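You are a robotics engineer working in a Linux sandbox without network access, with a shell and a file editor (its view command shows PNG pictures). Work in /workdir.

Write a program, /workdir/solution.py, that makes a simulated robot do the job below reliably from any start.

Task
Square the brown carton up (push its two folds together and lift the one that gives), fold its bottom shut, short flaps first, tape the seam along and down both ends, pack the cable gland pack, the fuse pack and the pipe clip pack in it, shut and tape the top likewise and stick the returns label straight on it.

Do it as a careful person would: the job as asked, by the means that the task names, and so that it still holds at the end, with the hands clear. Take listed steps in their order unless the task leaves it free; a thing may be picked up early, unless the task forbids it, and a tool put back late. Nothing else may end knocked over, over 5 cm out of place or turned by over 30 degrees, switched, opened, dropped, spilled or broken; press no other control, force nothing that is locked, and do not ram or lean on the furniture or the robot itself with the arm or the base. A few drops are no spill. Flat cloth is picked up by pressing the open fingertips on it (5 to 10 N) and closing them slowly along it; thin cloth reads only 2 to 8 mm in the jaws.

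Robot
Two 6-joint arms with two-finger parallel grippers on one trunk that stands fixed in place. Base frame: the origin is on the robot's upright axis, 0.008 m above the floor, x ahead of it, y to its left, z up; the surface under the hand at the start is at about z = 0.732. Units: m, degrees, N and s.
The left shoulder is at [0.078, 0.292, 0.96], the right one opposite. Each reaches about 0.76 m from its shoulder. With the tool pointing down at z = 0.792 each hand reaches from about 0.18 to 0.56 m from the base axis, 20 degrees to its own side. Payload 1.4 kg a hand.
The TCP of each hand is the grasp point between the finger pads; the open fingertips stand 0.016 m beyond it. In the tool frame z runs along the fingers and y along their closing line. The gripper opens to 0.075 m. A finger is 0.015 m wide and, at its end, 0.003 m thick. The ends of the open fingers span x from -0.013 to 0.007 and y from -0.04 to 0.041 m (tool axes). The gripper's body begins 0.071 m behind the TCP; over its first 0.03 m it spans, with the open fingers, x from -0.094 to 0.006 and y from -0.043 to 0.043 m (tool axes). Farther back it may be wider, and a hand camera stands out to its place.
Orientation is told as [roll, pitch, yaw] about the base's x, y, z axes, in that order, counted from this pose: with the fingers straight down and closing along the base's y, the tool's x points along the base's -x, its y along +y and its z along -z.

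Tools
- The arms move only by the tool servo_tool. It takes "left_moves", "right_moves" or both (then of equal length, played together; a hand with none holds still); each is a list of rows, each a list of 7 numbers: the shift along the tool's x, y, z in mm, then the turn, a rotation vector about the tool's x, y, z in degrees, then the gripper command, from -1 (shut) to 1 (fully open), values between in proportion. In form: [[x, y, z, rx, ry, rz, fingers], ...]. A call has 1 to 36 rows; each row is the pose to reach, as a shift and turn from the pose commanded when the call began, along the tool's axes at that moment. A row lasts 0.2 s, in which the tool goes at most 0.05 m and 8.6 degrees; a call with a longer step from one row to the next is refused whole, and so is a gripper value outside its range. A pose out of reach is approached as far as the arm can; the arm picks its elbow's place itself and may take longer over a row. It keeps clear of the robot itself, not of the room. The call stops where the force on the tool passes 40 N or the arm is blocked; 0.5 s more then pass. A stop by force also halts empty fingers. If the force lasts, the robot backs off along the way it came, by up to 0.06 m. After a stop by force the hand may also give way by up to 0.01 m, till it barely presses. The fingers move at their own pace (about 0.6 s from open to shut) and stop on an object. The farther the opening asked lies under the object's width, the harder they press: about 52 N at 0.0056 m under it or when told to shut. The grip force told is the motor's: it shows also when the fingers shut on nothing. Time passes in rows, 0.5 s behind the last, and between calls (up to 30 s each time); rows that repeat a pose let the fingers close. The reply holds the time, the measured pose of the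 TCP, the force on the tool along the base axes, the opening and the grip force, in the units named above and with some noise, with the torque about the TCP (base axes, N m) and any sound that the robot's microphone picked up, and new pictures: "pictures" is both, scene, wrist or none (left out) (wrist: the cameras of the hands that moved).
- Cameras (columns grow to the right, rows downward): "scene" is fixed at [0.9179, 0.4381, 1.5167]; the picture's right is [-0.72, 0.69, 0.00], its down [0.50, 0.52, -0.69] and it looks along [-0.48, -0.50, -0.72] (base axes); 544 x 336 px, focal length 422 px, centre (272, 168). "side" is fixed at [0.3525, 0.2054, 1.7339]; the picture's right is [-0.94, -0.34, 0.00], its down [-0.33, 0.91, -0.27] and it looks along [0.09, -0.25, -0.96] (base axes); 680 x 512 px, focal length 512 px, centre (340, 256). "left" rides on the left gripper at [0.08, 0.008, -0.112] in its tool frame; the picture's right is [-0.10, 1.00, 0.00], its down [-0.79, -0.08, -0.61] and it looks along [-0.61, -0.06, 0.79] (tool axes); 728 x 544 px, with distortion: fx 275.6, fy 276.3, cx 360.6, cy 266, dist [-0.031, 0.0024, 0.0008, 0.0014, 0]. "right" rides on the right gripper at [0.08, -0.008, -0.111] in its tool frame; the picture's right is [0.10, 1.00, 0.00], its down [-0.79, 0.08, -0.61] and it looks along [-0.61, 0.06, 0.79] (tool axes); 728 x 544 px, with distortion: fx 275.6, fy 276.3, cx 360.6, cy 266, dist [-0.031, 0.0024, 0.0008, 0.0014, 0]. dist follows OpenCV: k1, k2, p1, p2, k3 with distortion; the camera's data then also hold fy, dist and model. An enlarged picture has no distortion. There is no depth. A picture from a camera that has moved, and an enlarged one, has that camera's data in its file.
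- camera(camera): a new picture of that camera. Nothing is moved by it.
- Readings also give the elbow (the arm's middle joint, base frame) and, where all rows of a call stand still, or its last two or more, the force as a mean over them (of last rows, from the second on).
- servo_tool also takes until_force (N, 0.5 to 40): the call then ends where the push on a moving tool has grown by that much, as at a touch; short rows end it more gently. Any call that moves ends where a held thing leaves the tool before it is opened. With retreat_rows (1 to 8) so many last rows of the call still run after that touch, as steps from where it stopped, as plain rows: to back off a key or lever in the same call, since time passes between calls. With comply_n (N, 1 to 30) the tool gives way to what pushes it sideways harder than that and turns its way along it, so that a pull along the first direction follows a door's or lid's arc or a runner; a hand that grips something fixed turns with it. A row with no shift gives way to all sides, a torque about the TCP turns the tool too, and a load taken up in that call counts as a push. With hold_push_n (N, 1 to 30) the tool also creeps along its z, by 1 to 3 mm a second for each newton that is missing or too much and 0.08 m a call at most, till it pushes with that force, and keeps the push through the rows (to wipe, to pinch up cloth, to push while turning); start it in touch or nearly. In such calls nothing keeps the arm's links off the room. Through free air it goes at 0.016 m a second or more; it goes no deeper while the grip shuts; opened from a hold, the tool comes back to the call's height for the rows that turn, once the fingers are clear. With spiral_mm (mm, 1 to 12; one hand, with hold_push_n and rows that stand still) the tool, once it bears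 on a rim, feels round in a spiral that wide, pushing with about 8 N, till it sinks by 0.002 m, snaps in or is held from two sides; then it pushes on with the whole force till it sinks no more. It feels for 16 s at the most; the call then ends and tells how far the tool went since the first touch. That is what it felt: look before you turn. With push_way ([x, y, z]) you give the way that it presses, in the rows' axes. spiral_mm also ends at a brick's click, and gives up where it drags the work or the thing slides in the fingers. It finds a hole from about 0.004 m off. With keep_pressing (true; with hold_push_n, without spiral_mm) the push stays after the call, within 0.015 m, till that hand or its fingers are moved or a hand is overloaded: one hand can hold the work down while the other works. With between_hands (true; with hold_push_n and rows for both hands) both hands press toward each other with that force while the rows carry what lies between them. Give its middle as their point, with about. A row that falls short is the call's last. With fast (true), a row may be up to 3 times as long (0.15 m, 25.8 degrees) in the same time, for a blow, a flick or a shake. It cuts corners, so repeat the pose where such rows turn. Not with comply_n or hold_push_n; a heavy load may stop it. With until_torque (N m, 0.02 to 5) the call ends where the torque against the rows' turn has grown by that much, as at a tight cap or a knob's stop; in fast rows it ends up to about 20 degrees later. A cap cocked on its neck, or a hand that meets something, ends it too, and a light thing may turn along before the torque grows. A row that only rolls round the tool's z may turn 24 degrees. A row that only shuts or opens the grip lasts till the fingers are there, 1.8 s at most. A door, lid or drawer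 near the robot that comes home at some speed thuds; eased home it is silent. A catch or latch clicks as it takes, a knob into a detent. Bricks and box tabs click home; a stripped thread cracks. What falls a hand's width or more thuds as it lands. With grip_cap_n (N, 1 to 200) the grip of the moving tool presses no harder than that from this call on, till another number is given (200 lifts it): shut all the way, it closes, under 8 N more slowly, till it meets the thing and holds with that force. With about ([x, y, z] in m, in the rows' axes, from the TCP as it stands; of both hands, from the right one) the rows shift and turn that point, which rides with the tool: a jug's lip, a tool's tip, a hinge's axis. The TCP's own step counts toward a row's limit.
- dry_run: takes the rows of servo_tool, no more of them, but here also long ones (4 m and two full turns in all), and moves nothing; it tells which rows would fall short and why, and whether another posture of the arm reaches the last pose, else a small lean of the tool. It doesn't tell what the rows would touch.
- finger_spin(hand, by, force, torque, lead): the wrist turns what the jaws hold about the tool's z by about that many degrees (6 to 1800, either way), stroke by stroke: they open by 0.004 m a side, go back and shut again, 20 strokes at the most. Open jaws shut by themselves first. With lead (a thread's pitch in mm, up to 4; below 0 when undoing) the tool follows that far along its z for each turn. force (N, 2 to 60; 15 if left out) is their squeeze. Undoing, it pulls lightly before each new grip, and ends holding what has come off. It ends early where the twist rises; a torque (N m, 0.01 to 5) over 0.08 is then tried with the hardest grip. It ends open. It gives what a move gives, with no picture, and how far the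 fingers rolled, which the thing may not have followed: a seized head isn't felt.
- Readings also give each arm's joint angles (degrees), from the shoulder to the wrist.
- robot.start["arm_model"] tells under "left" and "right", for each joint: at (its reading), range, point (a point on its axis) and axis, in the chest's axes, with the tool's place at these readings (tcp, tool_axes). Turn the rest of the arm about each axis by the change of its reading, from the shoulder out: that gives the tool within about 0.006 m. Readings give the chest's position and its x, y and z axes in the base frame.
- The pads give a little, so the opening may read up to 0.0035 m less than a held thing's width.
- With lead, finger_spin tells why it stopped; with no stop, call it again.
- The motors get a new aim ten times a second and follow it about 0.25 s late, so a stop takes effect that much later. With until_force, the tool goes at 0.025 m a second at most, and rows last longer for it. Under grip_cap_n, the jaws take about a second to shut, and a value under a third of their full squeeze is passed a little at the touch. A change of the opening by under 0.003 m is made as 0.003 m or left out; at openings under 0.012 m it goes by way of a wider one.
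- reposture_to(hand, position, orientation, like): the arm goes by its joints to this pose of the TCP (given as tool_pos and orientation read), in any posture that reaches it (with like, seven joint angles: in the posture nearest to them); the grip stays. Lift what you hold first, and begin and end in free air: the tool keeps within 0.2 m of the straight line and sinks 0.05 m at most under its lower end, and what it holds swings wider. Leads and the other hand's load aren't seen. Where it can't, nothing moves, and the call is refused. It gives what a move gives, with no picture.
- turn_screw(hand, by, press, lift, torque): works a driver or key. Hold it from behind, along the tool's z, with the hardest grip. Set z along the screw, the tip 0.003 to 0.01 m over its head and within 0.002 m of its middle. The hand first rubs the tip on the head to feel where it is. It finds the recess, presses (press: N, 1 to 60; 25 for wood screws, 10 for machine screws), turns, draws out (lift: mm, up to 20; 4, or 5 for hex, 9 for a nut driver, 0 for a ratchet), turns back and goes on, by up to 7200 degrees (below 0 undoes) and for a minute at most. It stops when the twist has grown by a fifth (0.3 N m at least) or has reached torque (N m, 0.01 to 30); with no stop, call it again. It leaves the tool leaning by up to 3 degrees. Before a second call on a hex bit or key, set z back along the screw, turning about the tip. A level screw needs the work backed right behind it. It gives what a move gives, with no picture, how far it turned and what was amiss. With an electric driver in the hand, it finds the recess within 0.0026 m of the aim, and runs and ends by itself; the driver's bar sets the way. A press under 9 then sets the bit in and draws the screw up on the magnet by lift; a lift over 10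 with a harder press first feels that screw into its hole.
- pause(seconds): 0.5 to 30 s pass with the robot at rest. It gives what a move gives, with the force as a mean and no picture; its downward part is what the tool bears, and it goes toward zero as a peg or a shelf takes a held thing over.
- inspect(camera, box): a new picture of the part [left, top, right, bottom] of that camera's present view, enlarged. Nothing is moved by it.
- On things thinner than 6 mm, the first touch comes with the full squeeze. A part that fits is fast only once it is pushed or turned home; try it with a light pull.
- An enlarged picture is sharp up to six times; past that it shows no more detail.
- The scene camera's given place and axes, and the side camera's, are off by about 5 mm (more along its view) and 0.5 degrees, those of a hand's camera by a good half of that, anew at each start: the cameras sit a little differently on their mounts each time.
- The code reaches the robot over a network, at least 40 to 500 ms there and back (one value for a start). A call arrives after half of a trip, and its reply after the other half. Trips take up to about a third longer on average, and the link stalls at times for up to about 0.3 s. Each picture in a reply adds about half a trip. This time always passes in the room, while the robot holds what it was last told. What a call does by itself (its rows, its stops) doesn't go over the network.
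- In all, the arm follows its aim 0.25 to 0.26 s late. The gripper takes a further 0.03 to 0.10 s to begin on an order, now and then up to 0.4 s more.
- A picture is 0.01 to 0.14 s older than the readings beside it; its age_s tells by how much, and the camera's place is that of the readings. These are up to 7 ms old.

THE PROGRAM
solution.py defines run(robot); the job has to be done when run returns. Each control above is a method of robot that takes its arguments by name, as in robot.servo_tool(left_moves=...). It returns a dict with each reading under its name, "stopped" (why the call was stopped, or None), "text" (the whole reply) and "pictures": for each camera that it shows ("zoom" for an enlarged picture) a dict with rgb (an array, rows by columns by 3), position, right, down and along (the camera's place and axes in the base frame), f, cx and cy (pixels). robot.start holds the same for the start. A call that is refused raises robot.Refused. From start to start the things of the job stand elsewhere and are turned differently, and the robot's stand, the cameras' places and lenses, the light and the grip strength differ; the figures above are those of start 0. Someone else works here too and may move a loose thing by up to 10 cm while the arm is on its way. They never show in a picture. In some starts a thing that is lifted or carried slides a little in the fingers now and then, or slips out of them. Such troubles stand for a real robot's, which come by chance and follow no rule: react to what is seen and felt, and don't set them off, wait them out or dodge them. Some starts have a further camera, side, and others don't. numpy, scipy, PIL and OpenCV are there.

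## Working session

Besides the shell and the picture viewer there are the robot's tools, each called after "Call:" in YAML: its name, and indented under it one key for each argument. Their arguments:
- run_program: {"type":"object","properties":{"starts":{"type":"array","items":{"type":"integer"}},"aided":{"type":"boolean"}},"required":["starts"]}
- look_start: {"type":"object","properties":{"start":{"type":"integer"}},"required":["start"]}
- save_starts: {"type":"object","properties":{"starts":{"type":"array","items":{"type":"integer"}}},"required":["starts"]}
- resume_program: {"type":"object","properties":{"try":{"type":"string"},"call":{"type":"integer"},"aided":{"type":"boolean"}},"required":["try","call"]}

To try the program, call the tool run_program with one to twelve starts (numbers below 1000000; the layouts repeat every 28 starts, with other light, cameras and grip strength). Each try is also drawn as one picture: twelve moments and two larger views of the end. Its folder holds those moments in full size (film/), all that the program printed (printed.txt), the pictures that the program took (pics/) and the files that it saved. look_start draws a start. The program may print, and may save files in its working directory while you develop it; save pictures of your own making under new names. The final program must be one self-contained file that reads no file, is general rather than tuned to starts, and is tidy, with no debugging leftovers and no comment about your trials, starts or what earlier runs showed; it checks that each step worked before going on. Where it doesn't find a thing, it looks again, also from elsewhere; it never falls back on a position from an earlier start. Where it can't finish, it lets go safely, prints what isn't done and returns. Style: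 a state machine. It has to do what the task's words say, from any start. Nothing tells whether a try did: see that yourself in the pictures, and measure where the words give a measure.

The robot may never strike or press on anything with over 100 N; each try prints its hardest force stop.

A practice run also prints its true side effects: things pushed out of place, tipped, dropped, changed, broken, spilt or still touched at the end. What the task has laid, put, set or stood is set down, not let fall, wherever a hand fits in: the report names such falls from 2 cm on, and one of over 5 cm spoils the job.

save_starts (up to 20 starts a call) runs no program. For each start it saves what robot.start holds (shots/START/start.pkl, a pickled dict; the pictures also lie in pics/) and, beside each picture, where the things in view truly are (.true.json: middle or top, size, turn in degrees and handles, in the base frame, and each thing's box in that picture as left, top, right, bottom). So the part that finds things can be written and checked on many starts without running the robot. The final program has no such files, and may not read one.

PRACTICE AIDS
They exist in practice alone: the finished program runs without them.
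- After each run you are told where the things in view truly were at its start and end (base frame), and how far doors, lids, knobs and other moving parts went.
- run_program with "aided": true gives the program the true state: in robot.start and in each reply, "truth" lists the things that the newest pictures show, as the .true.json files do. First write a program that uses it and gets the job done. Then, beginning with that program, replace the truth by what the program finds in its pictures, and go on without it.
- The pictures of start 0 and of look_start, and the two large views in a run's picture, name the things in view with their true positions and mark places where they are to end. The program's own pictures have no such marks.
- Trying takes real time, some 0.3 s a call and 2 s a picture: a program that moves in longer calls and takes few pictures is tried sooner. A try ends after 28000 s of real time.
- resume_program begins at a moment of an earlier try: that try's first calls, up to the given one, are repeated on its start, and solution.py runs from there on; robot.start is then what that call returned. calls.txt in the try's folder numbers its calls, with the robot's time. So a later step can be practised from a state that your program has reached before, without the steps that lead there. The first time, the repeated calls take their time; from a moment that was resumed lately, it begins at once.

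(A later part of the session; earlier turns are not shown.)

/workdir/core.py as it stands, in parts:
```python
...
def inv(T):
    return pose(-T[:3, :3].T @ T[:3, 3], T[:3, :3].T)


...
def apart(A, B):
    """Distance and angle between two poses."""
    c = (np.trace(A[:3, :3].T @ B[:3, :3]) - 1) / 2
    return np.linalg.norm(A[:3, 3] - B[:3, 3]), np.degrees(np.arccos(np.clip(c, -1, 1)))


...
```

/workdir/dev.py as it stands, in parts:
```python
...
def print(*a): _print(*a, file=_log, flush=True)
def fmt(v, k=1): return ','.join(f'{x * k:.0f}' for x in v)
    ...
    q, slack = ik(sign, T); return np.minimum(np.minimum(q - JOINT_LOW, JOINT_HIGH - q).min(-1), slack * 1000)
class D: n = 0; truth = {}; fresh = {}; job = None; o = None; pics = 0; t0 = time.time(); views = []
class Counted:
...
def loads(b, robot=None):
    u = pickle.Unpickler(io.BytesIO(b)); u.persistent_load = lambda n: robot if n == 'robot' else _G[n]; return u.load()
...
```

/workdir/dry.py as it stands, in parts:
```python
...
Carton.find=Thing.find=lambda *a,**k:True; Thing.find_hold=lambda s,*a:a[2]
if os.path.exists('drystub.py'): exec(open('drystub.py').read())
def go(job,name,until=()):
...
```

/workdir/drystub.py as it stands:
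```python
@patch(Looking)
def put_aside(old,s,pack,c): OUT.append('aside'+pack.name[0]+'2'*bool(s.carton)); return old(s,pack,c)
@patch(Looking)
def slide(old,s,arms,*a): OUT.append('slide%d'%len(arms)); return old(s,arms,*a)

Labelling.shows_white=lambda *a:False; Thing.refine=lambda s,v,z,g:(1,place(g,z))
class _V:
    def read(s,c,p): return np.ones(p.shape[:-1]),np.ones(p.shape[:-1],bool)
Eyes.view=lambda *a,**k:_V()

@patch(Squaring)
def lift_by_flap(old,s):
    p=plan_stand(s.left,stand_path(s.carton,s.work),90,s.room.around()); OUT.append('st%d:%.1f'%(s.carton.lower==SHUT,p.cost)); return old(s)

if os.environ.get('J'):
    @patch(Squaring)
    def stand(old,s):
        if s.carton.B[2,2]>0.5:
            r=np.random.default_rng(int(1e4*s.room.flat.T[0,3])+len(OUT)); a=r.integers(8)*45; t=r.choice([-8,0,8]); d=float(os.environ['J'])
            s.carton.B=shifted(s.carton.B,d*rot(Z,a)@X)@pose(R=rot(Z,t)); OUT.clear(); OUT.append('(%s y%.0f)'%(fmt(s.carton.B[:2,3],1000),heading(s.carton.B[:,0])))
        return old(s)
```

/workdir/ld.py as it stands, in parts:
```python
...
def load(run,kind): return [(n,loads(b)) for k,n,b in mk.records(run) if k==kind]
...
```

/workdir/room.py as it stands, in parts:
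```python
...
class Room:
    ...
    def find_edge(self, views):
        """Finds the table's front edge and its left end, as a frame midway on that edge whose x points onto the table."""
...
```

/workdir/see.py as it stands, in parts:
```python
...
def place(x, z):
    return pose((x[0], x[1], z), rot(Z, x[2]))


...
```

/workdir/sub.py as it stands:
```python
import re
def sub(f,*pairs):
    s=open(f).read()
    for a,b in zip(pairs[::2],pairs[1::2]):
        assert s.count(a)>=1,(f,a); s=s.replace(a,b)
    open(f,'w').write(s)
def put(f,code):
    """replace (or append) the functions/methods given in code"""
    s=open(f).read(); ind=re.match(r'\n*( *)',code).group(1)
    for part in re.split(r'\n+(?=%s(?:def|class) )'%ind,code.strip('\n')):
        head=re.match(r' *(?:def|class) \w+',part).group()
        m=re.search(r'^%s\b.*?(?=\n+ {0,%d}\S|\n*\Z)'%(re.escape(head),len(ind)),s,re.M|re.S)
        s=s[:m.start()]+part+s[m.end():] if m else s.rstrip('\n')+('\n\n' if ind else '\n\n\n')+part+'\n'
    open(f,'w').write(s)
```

```bash
cd /workdir && cat job0.py job9.py
```

```text
# ---------------------------------------------------------------- the job

LENS, AXIS, GAZE = np.array([0.08, 0, -0.112]), unit([-0.61, 0, 0.79]), unit([-0.36, 0, 0.93])
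REST = np.array([0, -8, 98, 76, 90, 0.0])


class Looking:
    """Finding things, and the first two states of the job."""

    def __init__(self, robot):
        self.body = Body(robot)
        self.left, self.right = self.body.arms
        self.eyes = Eyes(self.body)
        self.room, self.done, self.setbacks = Room(), set(), Counter()
        self.carton = self.work = self.home = self.park = self.lost = None

    def lookouts(self, arm, point, distances, obstacles, steep=0.55, most=400):
        """Poses from which an arm's camera looks down at a point."""
        R = ATTITUDES[(ATTITUDES @ GAZE)[:, 2] < -steep]
        poses = np.concatenate([at(point, R, LENS + d * GAZE) for d in distances])
        poses = poses[ik(arm.sign, poses[:, 0])[0][:, 1] > -20]
        far = np.abs(ik(arm.sign, poses[:, 0])[0] - arm.q).mean(1)
        other = self.body.other(arm)
        return Options(arm, poses, [obstacles + [Balls(other.balls(other.q))]], arm.gap, far / most * 10, most, touch=False)

    def rest(self, arm, obstacles, swing=0):
        self.body.travel(arm, fk(arm.sign, REST + [swing, 0, 0, 0, 0, 0])[0], obstacles, 0)

    def withdraw(self, arm):
        """An arm stops pressing, draws back and goes to rest."""
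        self.body.go(arm, [arm.goal, way_out(arm)], speed=0.06)
        self.rest(arm, self.obstacles())

    def survey(self):
        """Finds the flat carton and the leaflet roughly."""
        room, eyes = self.room, self.eyes
        air = [Block(pose((0.5, 0, room.z)), (2, 3, 0.24))]
        for swing in (10, -25):
            for arm in self.body.arms[::-1]:
                self.rest(arm, air, swing)
            views = {camera: eyes.view(camera) for camera in eyes.tones}
            for view in views.values():
                view.balance()
            found = [thing.candidates(list(views.values()), room.z, thing.region) for thing in (room.flat, room.leaflet)]
            if all(some and some[0][0] > 0.2 for some in found):
                room.flat.T, room.leaflet.T = (place(some[0][1], room.z) for some in found)
                eyes.tones = {camera: view.balance(app(room.flat.T, cuboid((0.3, 0.18, 0)))) for camera, view in views.items()}
                return self.measure
        raise Setback('the carton is not to be seen')

    def measure(self):
        """Calibrates arms and cameras on the flat carton and finds everything else in the same pictures."""
        room, body, eyes = self.room, self.body, self.eyes
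        middle = room.flat.T[:3, 3]
        air = [Block(pose((0.5, 0, room.z)), (2, 3, 0.19)),
               Block(room.leaflet.T @ SLANT, (0.48, 0.14, 0.36), (0, 0.04, 0.17))]
        shots = [Shot(camera, pose(), eyes.view(camera)) for camera in eyes.fixed]
        for arm in body.arms:
            options = self.lookouts(arm, middle, (0.28, 0.34, 0.41), air, most=4000)
            poses = options.poses[options.cost < options.cost.min() + 0.9, 0]
            q, chosen = ik(arm.sign, poses)[0], [0]
            while len(chosen) < 9:
                chosen.append(cdist(q / q.std(0), q[chosen] / q.std(0)).min(1).argmax())
            while chosen:
                body.travel(arm, poses[chosen.pop(np.abs(q[chosen] - arm.q).max(1).argmin())], air, 0)
                shots.append(Shot(arm.name, arm.told, eyes.view(arm.name)))
            for swing in (15, -20):
                self.rest(arm, air, swing)
                shots.append(Shot(arm.name, arm.told, eyes.view(arm.name)))
        errors, mounts, x = calibrate(shots, room.flat.pieces, [*middle[:2], heading(room.flat.T[:, 0]), room.z])
        for arm in body.arms:
            arm.calibrate(*errors[arm.name])
        eyes.mounts = mounts
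        views, room.z = [shot.view for shot in shots], x[3]

        def slots(T):
            points = np.array([[(x, y, 0.012) for x in np.linspace(-0.039, -0.031, 9)] for y in (-0.11, -0.08, 0.08, 0.11)])
            readings = [view.read('light', app(T, points)) for view in views]
            return np.mean(np.concatenate([np.ptp(light, axis=1)[seen.all(1)] for light, seen in readings]))

        room.flat.T = max((place(x + [0, 0, turn, 0], room.z) for turn in (0, 180)), key=slots)
        room.find_edge(views)
        room.leaflet.find(views, room.z, 0.2)
        for thing in [room.gun, room.label] + room.packs:
            if not thing.find(views, room.z, 0.4):
                self.seek(thing, air)
        return self.arrange

    def seek(self, thing, obstacles):
        """Looks from ever new places: where a thing was last, then all over its part of the table."""
        arm, views = self.right if thing is self.room.gun else self.left, []
        points = [] if thing.T is None else [app(thing.T, thing.middle)] * 2
        points += [app(self.room.edge, (x, arm.sign * y, 0)) for x, y in ((0.22, 0.35), (0.15, 0.4), (0.35, 0.3), (0.25, 0.55), (0.2, 0.1))]
        for point in points:
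            with suppress(Setback):
                options = self.lookouts(arm, point, (0.3, 0.38, 0.47), obstacles, 0.7)
                lenses = options.poses[:, 0, :3] @ [*LENS, 1]
                known = sum(3 * np.exp(-np.linalg.norm(lenses - view.T[:3, 3], axis=1) / 0.1) for view in views)
                self.body.travel(arm, options.poses[(options.cost + known).argmin(), 0], obstacles, 0)
                views += self.unscreened([self.eyes.view(arm.name)], point)
                if thing.find(views[-3:], self.room.z):
                    return
        raise Setback('the %s is not to be seen' % thing.name)

    def glances(self, point, radius):
        """Views of a place from the fixed cameras and from the hands that face it and press on nothing."""
        views = self.eyes.close_ups(point, radius)
        for arm in self.body.arms:
            if unit(point - app(arm.T, LENS)) @ arm.T[:3, :3] @ AXIS > cos(55) and not arm.force.any():
                views.append(self.eyes.view(arm.name))
        return views

    def unscreened(self, views, point):
        """Hides the carton in those views in which it stands before a point."""
        for view in views:
            if self.carton and apart(view.T, self.carton.B)[0] < apart(view.T, pose(point))[0]:
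                view.hidden |= view.mask(self.carton.pieces())
        return views

    def sight(self, thing):
        """Looks where a thing is now. Returns whether it is where it was before."""
        was, middle = thing.T, app(thing.T, thing.middle)
        if not thing.find(self.unscreened(self.glances(middle, 0.13 + thing.size.max() / 2), middle), self.room.z):
            self.seek(thing, self.obstacles())
        distance, angle = apart(was, thing.T)
        return distance < 0.015 and angle < 10

    def aim_at(self, arm, thing):
        """Where a thing is for the hand that is about to take it, which its own camera tells best. None if it has been moved."""
        share, T = thing.refine([self.eyes.view(arm.name)], thing.T[2, 3], spot_of(thing.T), 0.01)
        if share > 0.65 and np.less(apart(T, thing.T), [0.018, 10]).all():
            return T
        return thing.T if self.sight(thing) else None

    def obstacles(self, *without):
        return self.room.around(*without) + (self.carton.blocks() if self.carton else [self.room.flat.block()])

    def glimpse(self, loose=()):
        """Looks at the carton from where the cameras are. Returns whether it was made out."""
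        views = self.glances(self.carton.B[:3, 3], 0.27)
        best = self.carton.find(views, loose)
        for other in [self.carton.at(B) for B in self.carton.others if best < 0.8]:
            share = other.find(views, loose)
            if share > best + 0.05:
                best, self.carton = share, other
        if best:
            self.carton.others = []
        return best > 0

    def locate(self, loose=()):
        """Finds where the opened carton is, how square, and how its loose flaps stand."""
        for arm in [None] + [arm for arm in self.body.arms if not arm.force.any() and not arm.weight]:
            if arm:
                self.look_at(arm, self.carton.B[:3, 3], (0.3, 0.36, 0.43))
            if self.glimpse(loose):
                return self.carton.B
        raise Setback('the carton is not as it should be')

    def fetch(self, arm, thing, planner):
        """Lifts a thing as the planner says, and returns where that has it go. If it slides in the fingers it is taken anew."""
        body, load = self.body, thing.load
        for _ in range(7):
            taken, held, spot = planner()
            body.travel(arm, backed(thing.T @ taken), self.obstacles(), load.gap)
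            seen = self.aim_at(arm, thing)
            if seen is None:
                continue
            T = seen @ taken
            body.travel(arm, backed(T, 0.05), self.obstacles(), load.gap)
            body.settle(arm)
            body.go(arm, T, speed=0.06)
            if np.linalg.norm(arm.error()) < 0.012:
                body.settle(arm, tries=1)
                if abs(body.grip(arm, 0, load.force) - load.width) < 0.005:
                    thing.held = held
                    body.go(thing.burden(arm, held), shifted(T, 0.018 * Z), speed=0.08)
                    if self.feel(arm, thing):
                        return spot
                    if thing.held is not None:
                        body.go(arm, shifted(arm.goal, (thing.T - arm.T @ inv(thing.held))[2, 3] * Z), speed=0.05)
            self.release(arm, thing)
            self.sight(thing)
        raise Setback('the %s cannot be taken' % thing.name)

    def put(self, arm, thing, spot):
        """Carries what an arm holds to a spot, sets it down and lets go of it."""
        body = self.body
        body.travel(arm, shifted(spot @ thing.held, 0.025 * Z), self.obstacles())
        self.check_hold(arm, thing)
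        body.go(arm, shifted(spot @ thing.held, 0.012 * Z), speed=0.1)
        body.settle(arm)
        body.go(arm, shifted(spot @ thing.held, -0.001 * Z), speed=0.04)
        self.release(arm, thing)
        thing.T = spot
        self.sight(thing)

    def bring(self, ways):
        """Takes the arms to their waypoints through free air, the left one first."""
        obstacles = self.obstacles()
        if self.left.clearance(ik(1, ways[self.left].T)[0], [Balls(self.right.balls(self.right.q))]) < 0.05:
            self.rest(self.right, obstacles, 10)
        for arm, way in ways.items():
            self.body.travel(arm, way.T, obstacles, way.gap)

    def slide(self, arms, path, points, around):
        """Fingertips press on top of a thing, at points of it, and lead it along a path."""
        body = self.body
        plans = dict(zip(arms, plan_slide(arms, path, points, around)))
        self.bring({arm: Way(shifted(plan.poses[0], 0.03 * Z), gap=0) for arm, plan in plans.items()})
        body.move(**{arm.name: [plan.poses[0], Way(plan.poses[0], -6 * Z)] for arm, plan in plans.items()}, speed=0.05)
        body.move(**{arm.name: [Way(T, 4.5 * unit(T[:3, 3] - S[:3, 3]) - 6 * Z) for S, T in zip(plan.poses, plan.poses[1:])]
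                     for arm, plan in plans.items()}, speed=0.06)
        ends = {arm.name: shifted(arm.goal, arm.error()) for arm in arms}
        body.move(**{name: [Way(T, -4 * Z), T, shifted(T, 0.04 * Z)] for name, T in ends.items()}, speed=0.1)

    def put_aside(self, pack, claimed):
        """Moves a pack to within easy reach of the left hand and off the claimed points. One that lies too far for
        that hand is first handed over by the right one, or drawn nearer."""
        room = self.room

        def carry(arm, claim):
            self.put(arm, pack, self.fetch(arm, pack, lambda: plan_aside(arm, self.left, room, pack, self.work, claim, self.obstacles(pack))))

        if not in_reach(self.left, room, pack):
            if in_reach(self.right, room, pack):
                carry(self.right, [])
                self.rest(self.right, self.obstacles())
            else:
                path = plan_draw(room, pack, self.obstacles(pack)[1:])
                self.slide([self.left], path, [[pack.size[2] * Z]], room.around())
                pack.T = path[-1]
                self.look_at(self.left, pack.T[:3, 3], (0.25, 0.33))
                self.sight(pack)
        carry(self.left, [Balls(np.insert(claimed, 3, 0.01, 1))])

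    def feel(self, arm, thing):
        """Looks how a thing lies in the hand, if it is still there. Returns whether it is seen to lie much as it did."""
        was, thing.held = thing.held, None
        arm.carry()
        if not arm.gap > 0.01 > arm.order:
            return False
        seen = thing.find_hold(self.eyes.view(arm.name), arm.T, was)
        thing.held = was if seen is None else seen
        thing.burden(arm, thing.held)
        return seen is not None and apart(was, seen)[0] < thing.load.slack

    def release(self, arm, thing):
        arm.carry()
        thing.held = None
        self.body.go(arm, arm.goal)
        self.body.grip(arm, thing.load.gap)
        back = backed(arm.goal)
        self.body.go(arm, [back, shifted(back, max(0, self.room.z + thing.size[2] + 0.02 - app(back, TIP)[2]) * Z)], speed=0.1)
        self.body.clear(arm)

    def moved(self):
        """Whether the carton is seen to have been moved since the last look."""
        was = self.carton.B
        return self.glimpse() and apart(was, self.carton.B)[0] > 0.007

    def look_at(self, arm, point, distances, steep=0.55):
        obstacles = self.obstacles()
        self.body.travel(arm, self.lookouts(arm, point, distances, obstacles, steep).best().poses[0], obstacles)

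    def stand_by(self, arm, blocks):
        """An arm goes to rest as near to the work as it can without being in the way of these blocks."""
        swing = next((swing for swing in (10, 0, -10, -20, -30) if arm.clearance(REST + [swing, 0, 0, 0, 0, 0], blocks, 0) > 0.06), -40)
        self.rest(arm, self.obstacles(), swing)

    def check_hold(self, arm, thing):
        self.feel(arm, thing)
        if thing.held is None:
            self.lost = thing
            raise Setback('the %s has slipped from the hand' % thing.name)


# The states in their order. A setback sends the job back to the first one of its line.
STAGES = [('survey', 'measure'), ('arrange', 'square'), ('stand',), ('turn_gun',), ('fold_short_flaps',), ('fold_long_flaps',),
          ('take_gun', 'cover', 'start_tape', 'finish_tape'), ('park_gun',), ('turn_over',), ('turn',), ('take_pack', 'stow_pack'),
          ('return_gun',), ('take_label', 'lay_label', 'press_label', 'check_label')]
TASKS = ['square the carton', 'fold the bottom', 'tape the bottom', 'pack the cable gland pack', 'pack the fuse pack',
         'pack the pipe clip pack', 'fold the top', 'tape the top', 'put the tape gun back', 'stick the label on straight']
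MOST_ENTRIES, MOST_SETBACKS = 16, 4


class Job(Labelling):
    """The state machine. Each state is a method that returns the next one."""

    def run(self, state):
        entries, setbacks = Counter(), self.setbacks
        while state:
            name = state.__name__
            entries[name] += 1
            try:
                if entries[name] > MOST_ENTRIES:
                    raise Setback('this step is not getting anywhere')
                state = self.enter(state)
            except (Setback, self.body.robot.Refused) as setback:
                print('%s: %s' % (name, setback))
                setbacks[name] += 1
                go_on = self.recover() and setbacks[name] < MOST_SETBACKS
                state = go_on and getattr(self, next(stage[0] for stage in STAGES if name in stage))
        left = [task for task in TASKS if task not in self.done]
        print('Not done: %s.' % ', '.join(left) if left else 'The job is done.')

    def enter(self, state):
        return state()

    def recover(self):
        """Returns whether the hands could be brought clear."""
        for _ in range(3):
            try:
                self.come_away()
                return True
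            except (Setback, self.body.robot.Refused) as setback:
                print('recover: %s' % setback)
        return False

    def come_away(self):
        """Both hands stop pressing, put back what they hold and go to rest. What they have lost is looked for."""
        body, room = self.body, self.room
        if self.work is None:
            return
        body.move(*(arm.goal for arm in body.arms))
        self.retrace()
        for thing in [room.gun] + room.packs:
            if thing.held is not None:
                self.put(getattr(self, thing.holder), thing, thing.T)
        thing, self.lost = self.lost, None
        if thing and not (thing in room.packs and self.carton and self.inside(thing)):
            self.sight(thing)

    def retrace(self):
        """The hands go back the way they came since they were last in free air. From there the empty ones go to rest."""
        body, busy = self.body, list(self.body.arms)
        trail, body.trail = body.trail, []
        try:
            while busy and trail:
                for arm in [arm for arm in busy if trail[-1].get(arm, 0) is None or arm.clearance(arm.q, self.obstacles()) > 0.015]:
                    if arm.order:
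                        arm.carry()
                    if not arm.weight:
                        self.rest(arm, self.obstacles())
                    busy.remove(arm)
                ways = {arm.name: way for arm, way in trail.pop().items() if arm in busy}
                if ways:
                    body.move(**ways, speed=0.08)
        finally:
            body.trail = trail
            body.clear(*(arm for arm in body.arms if arm not in busy))


def run(robot):
    job = Job(robot)
    job.run(job.survey)
```

```bash
cd /workdir && cat plan.py step2.py job2.py
```

```text
# ---------------------------------------------------------------- choosing how to hold the tool

ATTITUDES = np.array([rot(Z, az) @ rot(Y, -lean) @ rot(Z, spin - az) @ DOWN for lean in range(0, 91, 10)
                      for az in np.linspace(0, 360, max(1, round(36 * sin(lean))), endpoint=False)
                      for spin in range(0, 360, 15)])


def at(points, R, contact=TIP):
    """Tool poses, one for each attitude and point, that bring the contact to the points."""
    points = np.reshape(points, (-1, 3))
    T = np.zeros(R.shape[:-2] + (len(points), 4, 4))
    T[..., :3, :3] = R[..., None, :, :]
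    T[..., :3, 3] = points - (R @ contact)[..., None, :]
    T[..., 3, 3] = 1
    return T


class Options:
    """Sequences of poses by which an arm could do a step, rated by how well they keep from the arm's
    limits and from the obstacles, which are given for each pose. The fingers' ends may touch things."""

    def __init__(self, arm, poses, obstacles, gaps=0.0, cost=0.0, most=400, touch=True):
        poses = np.asarray(poses)
        free = arm.leeway(poses).min(1)
        cost = cost + 3 * np.exp(-free.clip(0) / 7)
        order = np.array([k for k in np.argsort(cost) if free[k] > 3], int)
        if len(order) > most:
            order = order[(np.linspace(0, 1, most) ** 2 * (len(order) - most)).astype(int) + np.arange(most)]
        if not len(order):
            raise Setback('the %s arm cannot reach' % arm.name)
        q = ik(arm.sign, poses[order])[0]
        balls = np.stack([arm.balls(q[:, k], g) for k, g in enumerate(np.broadcast_to(gaps, q.shape[1]))], 1)
        rest = np.delete(balls, [0, 1, 10, 11], -2) if touch else balls
        wanted = np.linalg.norm(rest[0, 0, :, :3] - app(poses[order[0], 0], TIP), axis=-1)
        wanted = np.clip(0.3 * wanted, 0.005 if touch else 0.02, 0.03)
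        room = np.min([(o.distance(rest[:, k, :, :3]) - rest[:, k, :, 3]) / wanted
                       for k, some in enumerate(obstacles) for o in some + TRUNK], (0, 2))
        fits = room > -0.1
        if not fits.any():
            raise Setback('the %s arm has no room' % arm.name)
        self.poses, self.balls = poses[order][fits], balls[fits]
        self.cost = (cost[order] + 3 * np.exp(-3 * room))[fits]
        self.rating = np.full(len(poses), np.inf)
        self.rating[order[fits]] = self.cost

    def beside(self, balls):
        """The costs with the other arm's balls, given for each pose, in the way."""
        room = np.min([(Balls(theirs).distance(mine[..., :3]) - mine[..., 3]).min(1)
                       for mine, theirs in zip(np.swapaxes(self.balls, 0, 1), cycle(balls))], 0)
        return self.cost + 4 * np.exp(-room / 0.015), room

    def best(self, balls=None):
        cost, room = (self.cost, np.ones(len(self.cost))) if balls is None else self.beside(balls)
        k = cost.argmin()
        if room[k] < 0.004:
            raise Setback('the arms would be in each other\'s way')
        return Plan(self.poses[k], self.balls[k], cost[k])


Plan = namedtuple('Plan', 'poses balls cost')


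def together(a, b):
    """The best plans for two arms that go through their poses side by side."""
    found = []
    for i in {0, a.beside(b.balls[b.cost.argmin()])[0].argmin()}:
        for _ in range(2):
            j = b.beside(a.balls[i])[0].argmin()
            cost = a.beside(b.balls[j])[0]
            i = cost.argmin()
        found.append((cost[i] + b.cost[j], j))
    j = min(found)[1]
    return a.best(b.balls[j]), Plan(b.poses[j], b.balls[j], b.cost[j])


def leaning(toward, within):
    """The attitudes whose fingers point within an angle of a direction, and a cost for how far they are off it."""
    along = ATTITUDES[:, :, 2] @ unit(toward)
    return ATTITUDES[along > cos(within)], 1 - along[along > cos(within)]


def gripping(toward, within):
    """Those of them in which the fingertips grip a face in that direction. Their edge on the camera's side is slippery."""
    R, off = leaning(toward, within)
    x, _, z = (toward @ R).T
    grips = (x < 0.55 * z) & (x > -0.8 * z)
    return R[grips], off[grips]


# ---------------------------------------------------------------- the carton

LENGTH, WIDTH, FLAP, BOARD, SLOT = 0.22, 0.15, 0.075, 0.004, 0.006
OPENED, SHUT = (0, 0, 0, 0), (90, 90, 90, 90)


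def cuboid(size, middle=(0, 0, 0)):
    return np.array([(x, y, z) for x in (-0.5, 0.5) for y in (-0.5, 0.5) for z in (-0.5, 0.5)]) * size + middle


def flap_frame(B, side, angle=0.0, corner=90.0):
    """The frame of an upper flap: origin on its hinge, z toward its edge, x out of its outer face. B is the
    carton's frame, with x along the seam toward the right. Sides count from there: 0 and 2 are the short ones."""
    if side % 2:
        hinge = pose((0.075 * cos(corner), 0.075 * sin(corner), 0.0505), rot(Z, 90))
    else:
        hinge = pose((0.11, 0, 0.047), rot(Z, corner - 90))
    return B @ np.diag([-1, -1, 1, 1] if side > 1 else [1] * 4) @ hinge @ pose((BOARD / 2, 0, 0), rot(Y, -angle))


def carton_pieces(B, upper=OPENED, lower=OPENED, corner=90.0):
    """The corners of the walls and flaps."""
    pieces = []
    for side in range(4):
        span, height = (LENGTH, 0.101) if side % 2 else (WIDTH, 0.094)
        pieces.append(app(flap_frame(B, side, 0, corner), cuboid((BOARD, span, height), (0, 0, -height / 2))))
        flap = cuboid((BOARD, span - SLOT, FLAP), (0, 0, FLAP / 2))
        pieces.append(app(flap_frame(B, side, upper[side], corner), flap))
        pieces.append(app(flap_frame(B @ np.diag([1, 1, -1, 1]), side, lower[side], corner), flap))
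    return pieces


def carton_blocks(B, angles=OPENED):
    """Walls and upper flaps of the standing carton. A flap whose angle is None is left out."""
    blocks = []
    for side, angle in enumerate(angles):
        span = LENGTH if side % 2 else WIDTH
        blocks.append(Block(flap_frame(B, side), (BOARD, span, 0.175), (0, 0, -0.0875)))
        if angle is not None:
            blocks.append(Block(flap_frame(B, side, angle), (BOARD, span, FLAP), (0, 0, FLAP / 2)))
    return blocks


def rim(length, width, z=0.0):
    """Points all round a rectangle."""
    t = np.linspace(-0.5, 0.5, 9)
    return np.array([p for a in t for b in (-0.5, 0.5) for p in ((a * length, b * width, z), (b * length, a * width, z))])


def spacing(poses, points, obstacles):
    """How far the points of a thing keep from the obstacles at each of its poses."""
    placed = np.swapaxes(poses[..., :3, :3] @ points.T, -1, -2) + poses[..., None, :3, 3]
    return np.min([o.distance(placed).min(-1) for o in obstacles], 0)


def places(xs, ys, yaws, z):
    return np.array([pose((x, y, z), R) for R in [rot(Z, yaw) for yaw in yaws] for x in xs for y in ys])


# ---------------------------------------------------------------- folding the flaps

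def short_gap(angle):
    return np.interp(angle, [60, 100], [0.05, 0])


def short_poses(B, side, R, angles):
    """A tool pushes a short flap in with the pad of its outer finger."""
    poses = at([app(flap_frame(B, side, a), [0.003, 0, 0.057]) + 0.008 * B[:3, 1] for a in angles], R)
    outer = np.sign(R[..., 1] @ flap_frame(B, side)[:3, 0])[..., None] * R[..., 1]
    poses[..., :3, 3] -= outer[..., None, :] * short_gap(angles)[:, None] / 2
    return poses


def plan_shorts(arms, B, around):
    options, angles = [], (0, 60, 90, 115)
    obstacles = [around + carton_blocks(B, (None, 0, None, 0))] * (len(angles) + 1)
    for arm, side in zip(arms, (2, 0)):
        out = flap_frame(B, side)[:3, 0]
        R, off = leaning(-Z - 0.5 * out, 55)
        keep = (np.abs(R[:, :, 1] @ out) > 0.65) & (R[:, :, 2] @ out < 0.2)
        poses = short_poses(B, side, R[keep], angles)
        options.append(Options(arm, np.concatenate([backed(poses[:, :1], 0.04), poses], 1), obstacles, short_gap((0, *angles)),
                               (2 * off + 3 * (R[:, :, 0] @ out) ** 2)[keep]))
    return together(*options)


Stride = namedtuple('Stride', 'angle gap inward up')
STRIDES = [Stride(15, 0.065, 0.022, 0.10), Stride(15, 0.065, 0.022, 0.03), Stride(15, 0.065, 0.02, 0),
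           Stride(35, 0.035, 0.011, 0), Stride(60, 0.01, 0.007, 0.002)]


def astride(carton, pitch, stride):
    """The jaws lie on both sides of the far long flap's end, the inner fingertip on the short flap."""
    B, lean = carton.B, max(0, carton.upper[1] - 5)
    H = flap_frame(B, 1, max(stride.angle, lean))
    R = aim(cos(pitch) * B[:3, 0] - sin(pitch) * H[:3, 2], x=-H[:3, 2] - B[:3, 0])
    inner = app(B, [-0.078, 0.075 - stride.inward - stride.up * sin(lean), 0.048 + stride.up * cos(lean)])
    return at(inner + stride.gap / 2 * H[:3, 0], R, TIP + 0.007 * X)[0]


def plan_far_flap(arms, carton, around):
    """The left hand folds the far long flap, and both hands keep a short flap down under it."""
    def scene(short, far=0):
        return around + carton_blocks(B, (short, max(far, carton.upper[1]), short, carton.upper[3]))

    B, (R, off) = carton.B, leaning(-Z, 65)
    poses = [[astride(carton, pitch, stride) for stride in STRIDES] for pitch in (14, 18, 22, 26)]
    return together(Options(arms[0], poses, [around] * 5, [stride.gap for stride in STRIDES], 0.3 * np.arange(4)),
                    Options(arms[1], at([app(B, [0.065, -0.02, 0.049 + up]) for up in (0.1, 0.04, 0, 0, 0)], R),
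                            [scene(70), scene(70), scene(92), scene(92, 30), scene(92, 55)], 0, 2 * off))


def on_long_flap(B, side, angle, off=0.002, out=0.056):
    return app(flap_frame(B, side, angle), [off, 0.045 if side == 1 else -0.005, out])


def pushing(B, side, R, angle, off=0.002):
    """A fingertip is on a long flap. The near one is stiff at first, and a tip would slide down it. So there the tool
    begins upright, with the sloping back of its fingers on the flap's edge."""
    edge, upright = ((side == 3) * (1 - ramp(angle, 27, end)) for end in (42, 66))
    return at(on_long_flap(B, side, angle, off, 0.056 + 0.019 * edge), rot(B[:3, 0], -40 * upright) @ R,
              TIP - edge * np.array([0.016, 0, 0.02]))[..., 0, :, :]


def plan_push(arm, carton, side, around, other):
    """The attitude in which a fingertip shuts a long flap."""
    B, angles = carton.B, np.linspace(carton.upper[side], 90, 4)[[0, 0, 1, 2, 3]]
    if side == 3:
        ways = np.array([(pitch, yaw) for pitch in range(34, 55, 4) for yaw in range(-20, 21, 10)])
        R = np.array([B[:3, :3] @ rot(X, 90 - pitch) @ rot(Z, 90 + yaw) @ DOWN for pitch, yaw in ways])
        cost = ((54 - ways[:, 0]) / 12) ** 2 + (ways[:, 1] / 20) ** 2
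    else:
        R, off = gripping(-flap_frame(B, side, 55)[:3, 0], 55)
        cost = 2 * off
    poses = np.stack([pushing(B, side, R, angle, 0.002 if k else 0.025) for k, angle in enumerate(angles)], 1)
    scenes = [around + carton_blocks(B, carton.with_flaps({side: None}))] * 5
    return Options(arm, poses, scenes, 0, cost).best(other.balls(other.q)[None]).poses[-1, :3, :3]


def plan_cover(arm, B, around, other):
    ways = [(pitch, yaw) for pitch in range(50, 63, 2) for yaw in (-10, 0, 10)]
    poses = []
    for pitch, yaw in ways:
        R = rot(Z, yaw) @ aim(cos(pitch) * B[:3, 0] - sin(pitch) * Z, x=-B[:3, 0] - Z)
        poses.append([shifted(covering(B, R, 45).T, 0.05 * Z), covering(B, R, 90).T])
    return Options(arm, poses, [around + carton_blocks(B, SHUT)] * 2, 0.044,
                   np.array([(yaw / 30) ** 2 + ((pitch - 62) / 10) ** 2 for pitch, yaw in ways])).best(other)


def covering(B, R, angle, force=0.0):
    """Two fingertips, one on each long flap."""
    _, y, z = app(flap_frame(pose(), 1, angle), [0.002, 0, 0.055])
    return Way(at(app(B, [-0.085, 0, z]), R, TIP + 0.007 * X)[0], -force * Z, min(OPEN, 2 * y / abs(R[:, 1] @ B[:3, 1])))


def plan_free(arm, B, around, other):
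    """A fingertip presses the left short flap down, since its edge has caught the far flap."""
    R, off = leaning(-Z, 50)
    return Options(arm, at([app(B, [-0.048, -0.025, z]) for z in (0.15, 0.047)], R),
                   [around + carton_blocks(B, (88, 30, None, 0))] * 2, 0, off).best(other.balls(other.q)[None])


class Folding(Squaring):
    """Folding the flaps of whichever end is up."""

    def fold_short_flaps(self):
        """Both hands push them in at once, and past level, since they spring back."""
        body, B = self.body, self.centre((0, 2))
        plans = plan_shorts(body.arms, B, self.room.around())

        def ways(angle, force=0.0):
            return [Way(short_poses(B, side, plan.poses[0, :3, :3], [angle])[0], -force * flap_frame(B, side, angle)[:3, 0],
                        short_gap(angle)) for plan, side in zip(plans, (2, 0))]

        self.bring({arm: Way(plan.poses[0], gap=short_gap(0)) for arm, plan in zip(body.arms, plans)})
        if self.moved():
            return self.fold_short_flaps
        for angle in (-5, -3, 6, 15, 24, 33, 42, 52, 62, 72, 82, 92, 103, 114, 114):
            body.move(*ways(angle, np.interp(angle, [0, 20, 40, 60, 100], [0, 3.5, 4.5, 4.5, 2.5])), speed=0.08)
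            for arm in body.arms:
                if np.linalg.norm(arm.error()) > 0.03:
                    raise Setback('a short flap does not follow')
                arm.correct()
        body.wait(8)
        for angle in (90, 65):
            body.move(*ways(angle), speed=0.08)
        body.move(*(backed(arm.goal, 0.08) for arm in body.arms), speed=0.1)
        self.carton.upper = (68, 0, 68, 0)
        return self.fold_long_flaps

    def fold_long_flaps(self):
        """The far flap goes half way and keeps the short ones down while the near one is shut. Let go, they spring
        back only part of the way."""
        body, (left, right), B, around = self.body, self.body.arms, self.centre((1, 3)), self.room.around()
        fold, hold = plan_far_flap(body.arms, self.carton, around)
        self.bring({left: Way(fold.poses[0], gap=STRIDES[0].gap), right: Way(hold.poses[0], gap=0)})
        if self.moved():
            return self.fold_long_flaps
        for stride, mine, other in list(zip(STRIDES, fold.poses, hold.poses))[1:]:
            down = -3 * Z * (stride.up < 0.01)
            body.move(Way(mine, down, stride.gap), Way(other, down), speed=0.08)
        if body.grip(left, 0, 30) > 0.007:
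            body.go(right, hold.poses[0], speed=0.1)
            hold = plan_free(right, B, around, left)
            body.travel(right, hold.poses[0], self.obstacles())
            body.go(right, [hold.poses[1], Way(hold.poses[1], -7 * Z)], speed=0.06, rest=5)
            if left.gap > 0.007:
                raise Setback('the far long flap is caught')
        pinch = left.T
        body.move(Way(pinch, -5 * Z), hold.poses[0], speed=0.1)
        self.carton.upper = (90, 57, 90, max(0, self.carton.upper[3] - 5))
        left.carry(contact=app(inv(pinch) @ B, [-0.005, 0.06, 0.06]))
        force = self.shut_flap(right, 3, 0.75, lambda angle: turned(pinch, app(pinch, TIP + 0.012 * X), B[:3, 0], -20 * ramp(angle, 25, 60)))
        left.carry()
        body.move([Way(left.T, gap=0.008), Way(shifted(left.T, 0.008 * B[:3, 1] + 0.018 * Z), gap=0.05)],
                  Way(right.goal, -(force + 4) * Z), speed=0.06, rest=2)
        body.go(left, backed(left.goal, 0.07), speed=0.1)
        self.carton.upper = (90, 32, 90, 90)
        self.shut_flap(left, 1, 0.4, lambda angle: at(on_long_flap(self.carton.B, 3, 90, out=0.052), right.goal[:3, :3])[0])
        body.wait(5)
        body.move(*([shifted(arm.T, on_long_flap(B, side, 52, off) - on_long_flap(B, side, 90)) for off in (0.005, 0.04)]
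                    for arm, side in ((left, 1), (right, 3))), speed=0.06)
        self.carton.upper = (88, 52, 88, 52)
        self.done.add('fold the ' + self.carton.upper_end())
        return self.take_gun

    def shut_flap(self, arm, side, share, beside):
        """A fingertip shuts a long flap with the force that this is found to take, which is returned. The other
        hand, which is on the carton, takes a share of that force and tells how the carton gives way. Under the force the
        flap trails behind what the arm reads."""
        body, carton, other, around = self.body, self.carton, self.body.other(arm), self.room.around()
        R, first = plan_push(arm, carton, side, around, other), carton.upper[side]
        body.travel(arm, pushing(carton.B, side, R, first, 0.025), around + carton_blocks(carton.B, carton.upper), 0)
        self.glimpse()
        B = carton.B
        body.move(**{arm.name: pushing(B, side, R, first, 0.008), other.name: Way(beside(first), other.force)}, speed=0.06)
        body.settle(arm, tries=1)
        angle, force, down, before = first - 2, 0, other.force, other.error()
        for _ in range(24):
            angle = min(90, angle + np.interp(angle - first, [15, 40], [7, 12]))
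            H, sway = flap_frame(B, side, max(32, angle)), (other.error() - before) * [1, 1, 0]
            force += np.interp(angle - first, [22, 38], [2, 0.7])
            push = -force * flap_frame(B, side, max(32, angle - force * np.interp(angle, [40, 80], [0.9, 0.2])))[:3, 0]
            body.move(**{arm.name: Way(shifted(pushing(B, side, R, angle), sway), push),
                         other.name: Way(beside(angle), down - share * push * [1, 1, 0])}, speed=0.06)
            force, lag = arm.resistance(-H[:3, 0]), arm.error() @ H[:3, 0]
            if force > 18 or np.linalg.norm(arm.error()) > 0.03:
                break
            if angle == 90 and lag < 0.008:
                return force
            angle -= np.clip(np.degrees(lag / 0.06), 0, 6)
        raise Setback('a long flap is caught')
```

```bash
cd /workdir && cat room.py
```

```text
# ---------------------------------------------------------------- the things on the table

def disc(radius, middle):
    return np.array([(radius * cos(a), radius * sin(a), 0) for a in range(0, 360, 18)]) + middle


class Thing:
    """Something that stands on the table: the pieces of it that show a colour, the box that encloses it,
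    and the stretch of table and the turns in which it is looked for."""

    def __init__(self, name, colour, pieces, size, middle, region, yaws, load=None):
        self.name, self.colour, self.pieces, self.region, self.yaws = name, colour, pieces, region, yaws
        self.size, self.middle, self.load = np.array(size), np.array([*middle, size[2] / 2]), load
        self.T = self.held = self.holder = None

    def burden(self, arm, held):
        """Tells an arm that it holds the thing, with the tool at this pose in the thing's frame."""
        H, load, self.holder = inv(held), self.load, arm.name
        arm.carry(load.weight, app(H, load.middle), app(H, load.contact), np.column_stack([app(H, load.balls[:, :3]), load.balls[:, 3]]))
        return arm

    def find_hold(self, view, tool, held):
        """Between the jaws the thing can have slid. Returns the tool's pose in its frame, or None if it is not made out.
        Nothing can be told while the hand hides its main piece."""
        def shape(x):
            return [app(tool @ inv(held @ pose(x[:3], rot(Z, x[3]))), piece) for piece in self.pieces]

        if app(inv(held), self.pieces[0].mean(0))[0] < -0.05:
            return held
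        x, share = max((fit([view], shape, self.colour, (along, 0, out, 0), (0.02, 0.004, 0.02, 3), (0.016, 0.008, 0.004, 0.003))
                        for along, out in ((0, 0), (0.02, 0), (-0.02, 0), (0, -0.02))), key=lambda found: found[1])
        return held @ pose(x[:3] * [1, 0, 1]) if share > 0.5 else None

    def block(self, T=None):
        return Block(self.T if T is None else T, self.size, self.middle)

    def refine(self, views, z, guess, play=0.003):
        """Fits the thing to the views, with some play in its height. That counts in full only if each of its pieces is seen."""
        x, share = fit(views, lambda x: [app(place(x, x[3]), piece) for piece in self.pieces], self.colour, [*guess, z], (0.02, 0.02, 10, play))
        T = place(x, x[3])
        least = min(sum(len(view.edges([app(T, piece)], self.colour, 0.004)[0]) for view in views) for piece in self.pieces)
        return share * min(1, least / 15), T

    def candidates(self, views, z, region):
        corners = np.concatenate(self.pieces)
        extent = np.sqrt(np.ptp(corners[:, 0]) * np.ptp(corners[:, 1]))
        step = 0.02 if extent > 0.2 else 0.008
        spots = patches(views, self.colour, *region, z + min(0.08, 0.9 * corners[:, 2].max()), extent)
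        radius = 5 * step + np.linalg.norm(self.middle[:2]) * 1.5
        return sorted((search(views, self.pieces, self.colour, np.array([*spot[:2], z]), radius, step, self.yaws)
                       for spot in spots), key=lambda found: -found[0])

    def find(self, views, z, enough=0.55):
        """Looks for the thing where it was last, then anywhere. Returns whether it was found."""
        tries = []
        if self.T is not None:
            tries.append(self.refine(views, z, spot_of(self.T)))
        if not tries or tries[0][0] < 0.8:
            tries += [self.refine(views, z, x) for _, x in self.candidates(views, z, self.region)[:1]]
        share, T = max(tries, key=lambda found: found[0], default=(0, None))
        if share > enough:
            self.T = pose((*T[:2, 3], z), T[:3, :3])
        return share > enough


LEFT_PART, MIDDLE_PART = ((0.05, -0.3), (0.9, 0.7)), ((0.2, -0.45), (0.72, 0.25))
RIGHT_PART, BACK_PART = ((-0.05, -0.85), (0.85, -0.1)), ((0.4, -0.6), (1.0, 0.45))
FLAT = pose((0, 0, 0.0066), rot(X, 90))
TABLE, LABEL_HEIGHT = 1.38, 0.0755
HUB, HANDLE = disc(0.0365, (-0.001, 0.009, 0.054)), cuboid((0.126, 0.02, 0.029), (-0.125, -0.02, 0.03))
SLANT = pose(R=rot(X, -29.5))
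ROLLER = np.array([0.105, -0.0555, 0.029])

# What matters in carrying a thing: its weight and middle, its working point, balls that enclose it, its width
# between the jaws, how wide they open and how hard they grip for it, and how far it may lie off in them.
Load = namedtuple('Load', 'weight middle contact balls width gap force slack')
GUN = Load(4.3, [0, -0.01, 0.029], ROLLER,
           np.array([(0.03 * cos(a), 0.009 + 0.03 * sin(a), 0.029, 0.031) for a in range(0, 360, 60)]
                    + [(0.07, -0.04, 0.029, 0.028), (0.092, -0.05, 0.015, 0.016), (0.092, -0.05, 0.043, 0.016)]
                    + [(x, -0.02, 0.029, 0.018) for x in (-0.08, -0.11, -0.14, -0.17)]), 0.022, 0.05, 200, 0.009)


def pack_load(size):
    radius = size[2] / 2
    balls = [(x, y, radius, radius) for x in np.linspace(-1, 1, 4) * (size[0] / 2 - 0.7 * radius)
             for y in np.array([-1, 1]) * (size[1] / 2 - 0.7 * radius)]
    return Load(1.0, radius * Z, radius * Z, np.array(balls), size[1], OPEN, 25, 0.012)


class Room:
    """The table and what stands on it."""

    def __init__(self):
        self.z, self.edge = 0.74, None
        self.flat = Thing('carton', 'brown', carton_pieces(FLAT, corner=2), (0.37, 0.25, 0.013), (0, 0),
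                          MIDDLE_PART, range(-180, 0, 10))
        self.gun = Thing('tape gun', 'blue', [HUB, HANDLE], (0.307, 0.125, 0.058), (-0.038, -0.003),
                         RIGHT_PART, range(-90, 91, 9), GUN)
        self.label = Thing('returns label', 'white', [cuboid((0.076, 0.114, 0.0002), (0, 0, LABEL_HEIGHT))],
                           (0.12, 0.118, 0.075), (0, 0.026), LEFT_PART, range(-180, 0, 10))
        self.leaflet = Thing('leaflet', 'white', [app(SLANT, cuboid((0.42, 0.002, 0.303), (0, 0, 0.1515)))],
                             (0.42, 0.193, 0.265), (0, 0.0965), BACK_PART, range(-160, -39, 5))
        self.packs = [Thing(name, colour, [cuboid(size, (0, 0, size[2] / 2))], size, (0, 0), LEFT_PART, range(0, 180, 12), pack_load(size))
                      for name, colour, size in (('cable gland pack', 'yellow', (0.1, 0.054, 0.04)),
                                                 ('pipe clip pack', 'red', (0.095, 0.05, 0.038)),
                                                 ('fuse pack', 'green', (0.078, 0.054, 0.02)))]

    def around(self, *without):
        """What the arms have to keep clear of, apart from the carton."""
        blocks = [Block(pose((0.5, 0, self.z - 0.1)), (2, 3, 0.2)),
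                  Block(self.leaflet.T @ SLANT, (0.42, 0.1, 0.31), (0, 0.05, 0.155))]
        if self.label not in without:
            blocks.append(Block(self.label.T, (0.076, 0.114, 0.002), (0, 0, LABEL_HEIGHT)))
        loose = [thing for thing in [self.gun] + self.packs if thing not in without and thing.T is not None and thing.held is None]
        return blocks + [thing.block() for thing in [self.label] + loose]

    def find_edge(self, views):
        """Finds the table's front edge and its left end, as a frame midway on that edge whose x points onto the table."""
        spots = grid((0, -0.7), (1.4, 1.0), 0.005, self.z)
        light, seen = np.moveaxis([view.read('light', spots) for view in views], 1, 0)
        light = np.ma.median(np.ma.masked_array(light, seen == 0), 0).filled(np.nan).astype(np.float32)
        for thing in (self.flat, self.leaflet):
            light[thing.block().distance(spots) < 0.01] = np.nan

        def darkening(T, low, high):
            lines = grid(low, high, 0.005, 0)
            outer, inner = (sample(light, (app(T, lines + d * X) - spots[0, 0]) / 0.005, np.nan) for d in (-0.01, 0.01))
            score = np.nansum(np.clip(outer - inner, -0.04, 0.04), 0)
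            return score.max(), T @ pose(lines[0, score.argmax(), 0] * X)

        front = max((darkening(pose(self.flat.T[:3, 3], rot(Z, heading(self.leaflet.T[:, 1]) + turn)), (-0.3, -0.4), (-0.09, 0.6))
                     for turn in range(-22, 23)), key=lambda found: found[0])[1]
        corner = darkening(front @ pose(R=rot(Z, -90)), (-0.8, 0.05), (-0.62, 0.65))[1]
        self.edge = corner @ pose(TABLE / 2 * X, rot(Z, 90))

    def inset(self, points):
        """How far points are from the table's front edge and ends."""
        x, y, _ = np.moveaxis(app(inv(self.edge), points), -1, 0)
        return np.minimum(x, TABLE / 2 - np.abs(y))


class Carton:
    """The opened carton: its frame, the angle at its corners and the angles of its upper and lower flaps. From
    being lifted until it is seen again, there are other poses in which it may have come to rest."""

    def __init__(self, B, corner=90.0, upper=OPENED, lower=OPENED):
        self.B, self.corner, self.upper, self.lower, self.others = B, corner, upper, lower, []

    def pieces(self):
        return carton_pieces(self.B, self.upper, self.lower, self.corner)

    def ends(self):
        """How far down and up it extends in its own frame."""
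        return [sign * (0.0525 + 0.074 * max(0, cos(min(angles)))) for sign, angles in ((-1, self.lower), (1, self.upper))]

    def with_flaps(self, angles):
        """The angles of the upper flaps, with some of them changed."""
        return [angles.get(side, angle) for side, angle in enumerate(self.upper)]

    def upper_end(self):
        return 'top' if self.lower == SHUT else 'bottom'

    def at(self, B):
        return Carton(B, self.corner, self.upper, self.lower)

    def blocks(self):
        """One block round the carton and its flaps."""
        foot, top = self.ends()
        return [Block(self.B, (0.228 + WIDTH * abs(cos(self.corner)), 0.008 + WIDTH * sin(self.corner), top - foot), (top + foot) / 2 * Z)]

    def find(self, views, loose):
        """Fits the carton to the views, near where it was or else up to a hand's width from there. Returns the
        share of its outline that agrees, or 0 if that is too small."""
        loose = list(loose)

        def state(x):
            upper = np.array(self.upper, float)
            upper[loose] = x[4:]
            return pose((*x[:2], self.B[2, 3]), rot(Z, x[2]) @ self.B[:3, :3]), upper, self.lower, x[3]

        def refined(x):
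            return fit(views, lambda x: carton_pieces(*state(x)), 'brown', [*x, self.corner, *np.array(self.upper)[loose]],
                       [0.02, 0.02, 10, 6] + [12] * len(loose), (0.024, 0.012, 0.006, 0.004))

        x, share = refined([*self.B[:2, 3], 0])
        if share < 0.75:
            pieces = [piece - self.B[:3, 3] for piece in self.pieces()]
            other = refined(search(views, pieces, 'brown', self.B[:3, 3], 0.12, 0.015, range(-35, 36, 7))[1])
            x, share = max((x, share), other, key=lambda found: found[1])
        if share > 0.55:
            self.B, self.upper, _, self.corner = state(x)
        return share * (share > 0.55)


# ---------------------------------------------------------------- calibration

def nudge(x):
    return pose(x[:3], Rotation.from_rotvec(x[3:], degrees=True).as_matrix())


Shot = namedtuple('Shot', 'camera tool view')


def calibrate(shots, pieces, guess):
    """Finds the errors of the arms and of the camera mounts under which all shots show the flat carton in
    one place. Returns them with that place (x, y, yaw, z), and corrects the shots' views."""
    signs, cameras = {'left': 1, 'right': -1}, sorted({shot.camera for shot in shots})
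    spread = np.array([1, 1, 1, 2, 2, 2, 0.004, 0.004, 0.004] * 2 + [0.003, 0.003, 0.004, 0.4, 0.4, 0.4] * len(cameras)
                      + [0.05, 0.05, 10, 0.01])
    x = start = np.r_[np.zeros(len(spread) - 4), guess]
    seats = np.array([inv(shot.tool) @ shot.view.T for shot in shots])
    taken = {name: [shot.camera == name for shot in shots] for name in signs}
    joints = {name: ik(signs[name], np.array([shot.tool for shot in shots])[taken[name]])[0] for name in signs}

    def unpack(x):
        errors = {name: (v[:6], v[6:]) for name, v in zip(signs, x[:18].reshape(2, 9))}
        mounts = {camera: nudge(v) for camera, v in zip(cameras, x[18:-4].reshape(-1, 6))}
        tools = np.tile(pose(), (len(shots), 1, 1))
        for name, (offset, shift) in errors.items():
            tools[taken[name]] = pose(shift) @ fk(signs[name], joints[name] + offset)[0]
        poses = tools @ seats @ [mounts[shot.camera] for shot in shots]
        return errors, mounts, poses, app(place(x[-4:], x[-1]), pieces)

    def match(view, placed, reaches):
        def shape(v):
            return app(view.T @ nudge(v) @ inv(view.T), placed)

        v, share = fit([view], shape, 'brown', np.zeros(6), [0.02] * 3 + [6] * 3, reaches)
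        rays, ends, _ = view.edges(shape(v), 'brown', 0.004)
        good = (np.abs(misses(view.T, np.concatenate(shape(v)), rays, ends)) < 0.002) & (share > 0.6)
        return rays[good], ends[good]

    def off(x):
        poses, placed = unpack(x)[2:]
        return np.concatenate([misses(T, np.concatenate(placed), *seen) for T, seen in zip(poses, found)])

    for reaches in ((0.04, 0.02, 0.008, 0.004), (0.01, 0.004)):
        found = [match(shot.view, unpack(x)[3], reaches) for shot in shots]
        x = least_squares(lambda x: np.r_[np.arcsinh(off(x) / 0.005), (x - start) / spread], x, x_scale=spread, max_nfev=15).x
        for shot, T in zip(shots, unpack(x)[2]):
            shot.view.T = T
    if np.mean([len(rays) > 0 for rays, _ in found]) < 0.75 or np.percentile(np.abs(off(x)), 90) > 0.004:
        raise Setback('the pictures do not agree on where the carton lies')
    return *unpack(x)[:2], x[-4:]
```

```bash
cd /workdir && python3 - <<'E'
from sub import *
sub('dev.py',"class D: n = 0;","Load.__new__.__defaults__ = (0,)\nclass D: n = 0;")
sub('drystub.py',"lambda s,v,z,g:(1,place(g,z))","lambda s,v,z,g,p=0:(1,place(g,z))")
E
python3 mk.py; cat > t2b.py <<'E'
import os; os.environ['OMP_NUM_THREADS']='1'
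exec(open('ld.py').read())
for run,b in pickle.load(open('meas.pkl','rb')).items():
    room,views=loads(b); e=room.edge; room.find_edge(views); print(run[-2:],fmt((inv(e)@room.edge)[:2,3],1000),round(apart(e,room.edge)[1]),end='; ')
E
python3 t2b.py; echo; time ./da all
```

```text
57 -5,-4 0; 69 0,-5 0; 71 5,-26 0; 66 0,-1 0; 27 1,37 1; 68 -0,39 0; 73 0,-16 0; 74 -5,13 1; 65 -6,-51 1; 67 -0,-15 0; 70 -0,40 0; 72 0,10 0; 
0 ;1 ;2 ;3 ;4 ;5 ;6 ;7 ;8 st0:5.6 ;9 ;10 ;11 ;12 ;13 ;14 ;15 ;16 ;17 ;18 ;19 ;20 ;21 ;22 ;23 ;24 ;25 ;26 ;27 slide1 asidep2;31 ;55 asidef2 slide1;57 ;66 ;69 st0:3.7 ;71 arrange there is no room to square the carton plan_layout 1s ;90 st0:4.6 st1:3.4;290 ;294 ;304 st0:4.2 ;
real	3m11.529s
user	6m0.195s
sys	0m2.061s
```

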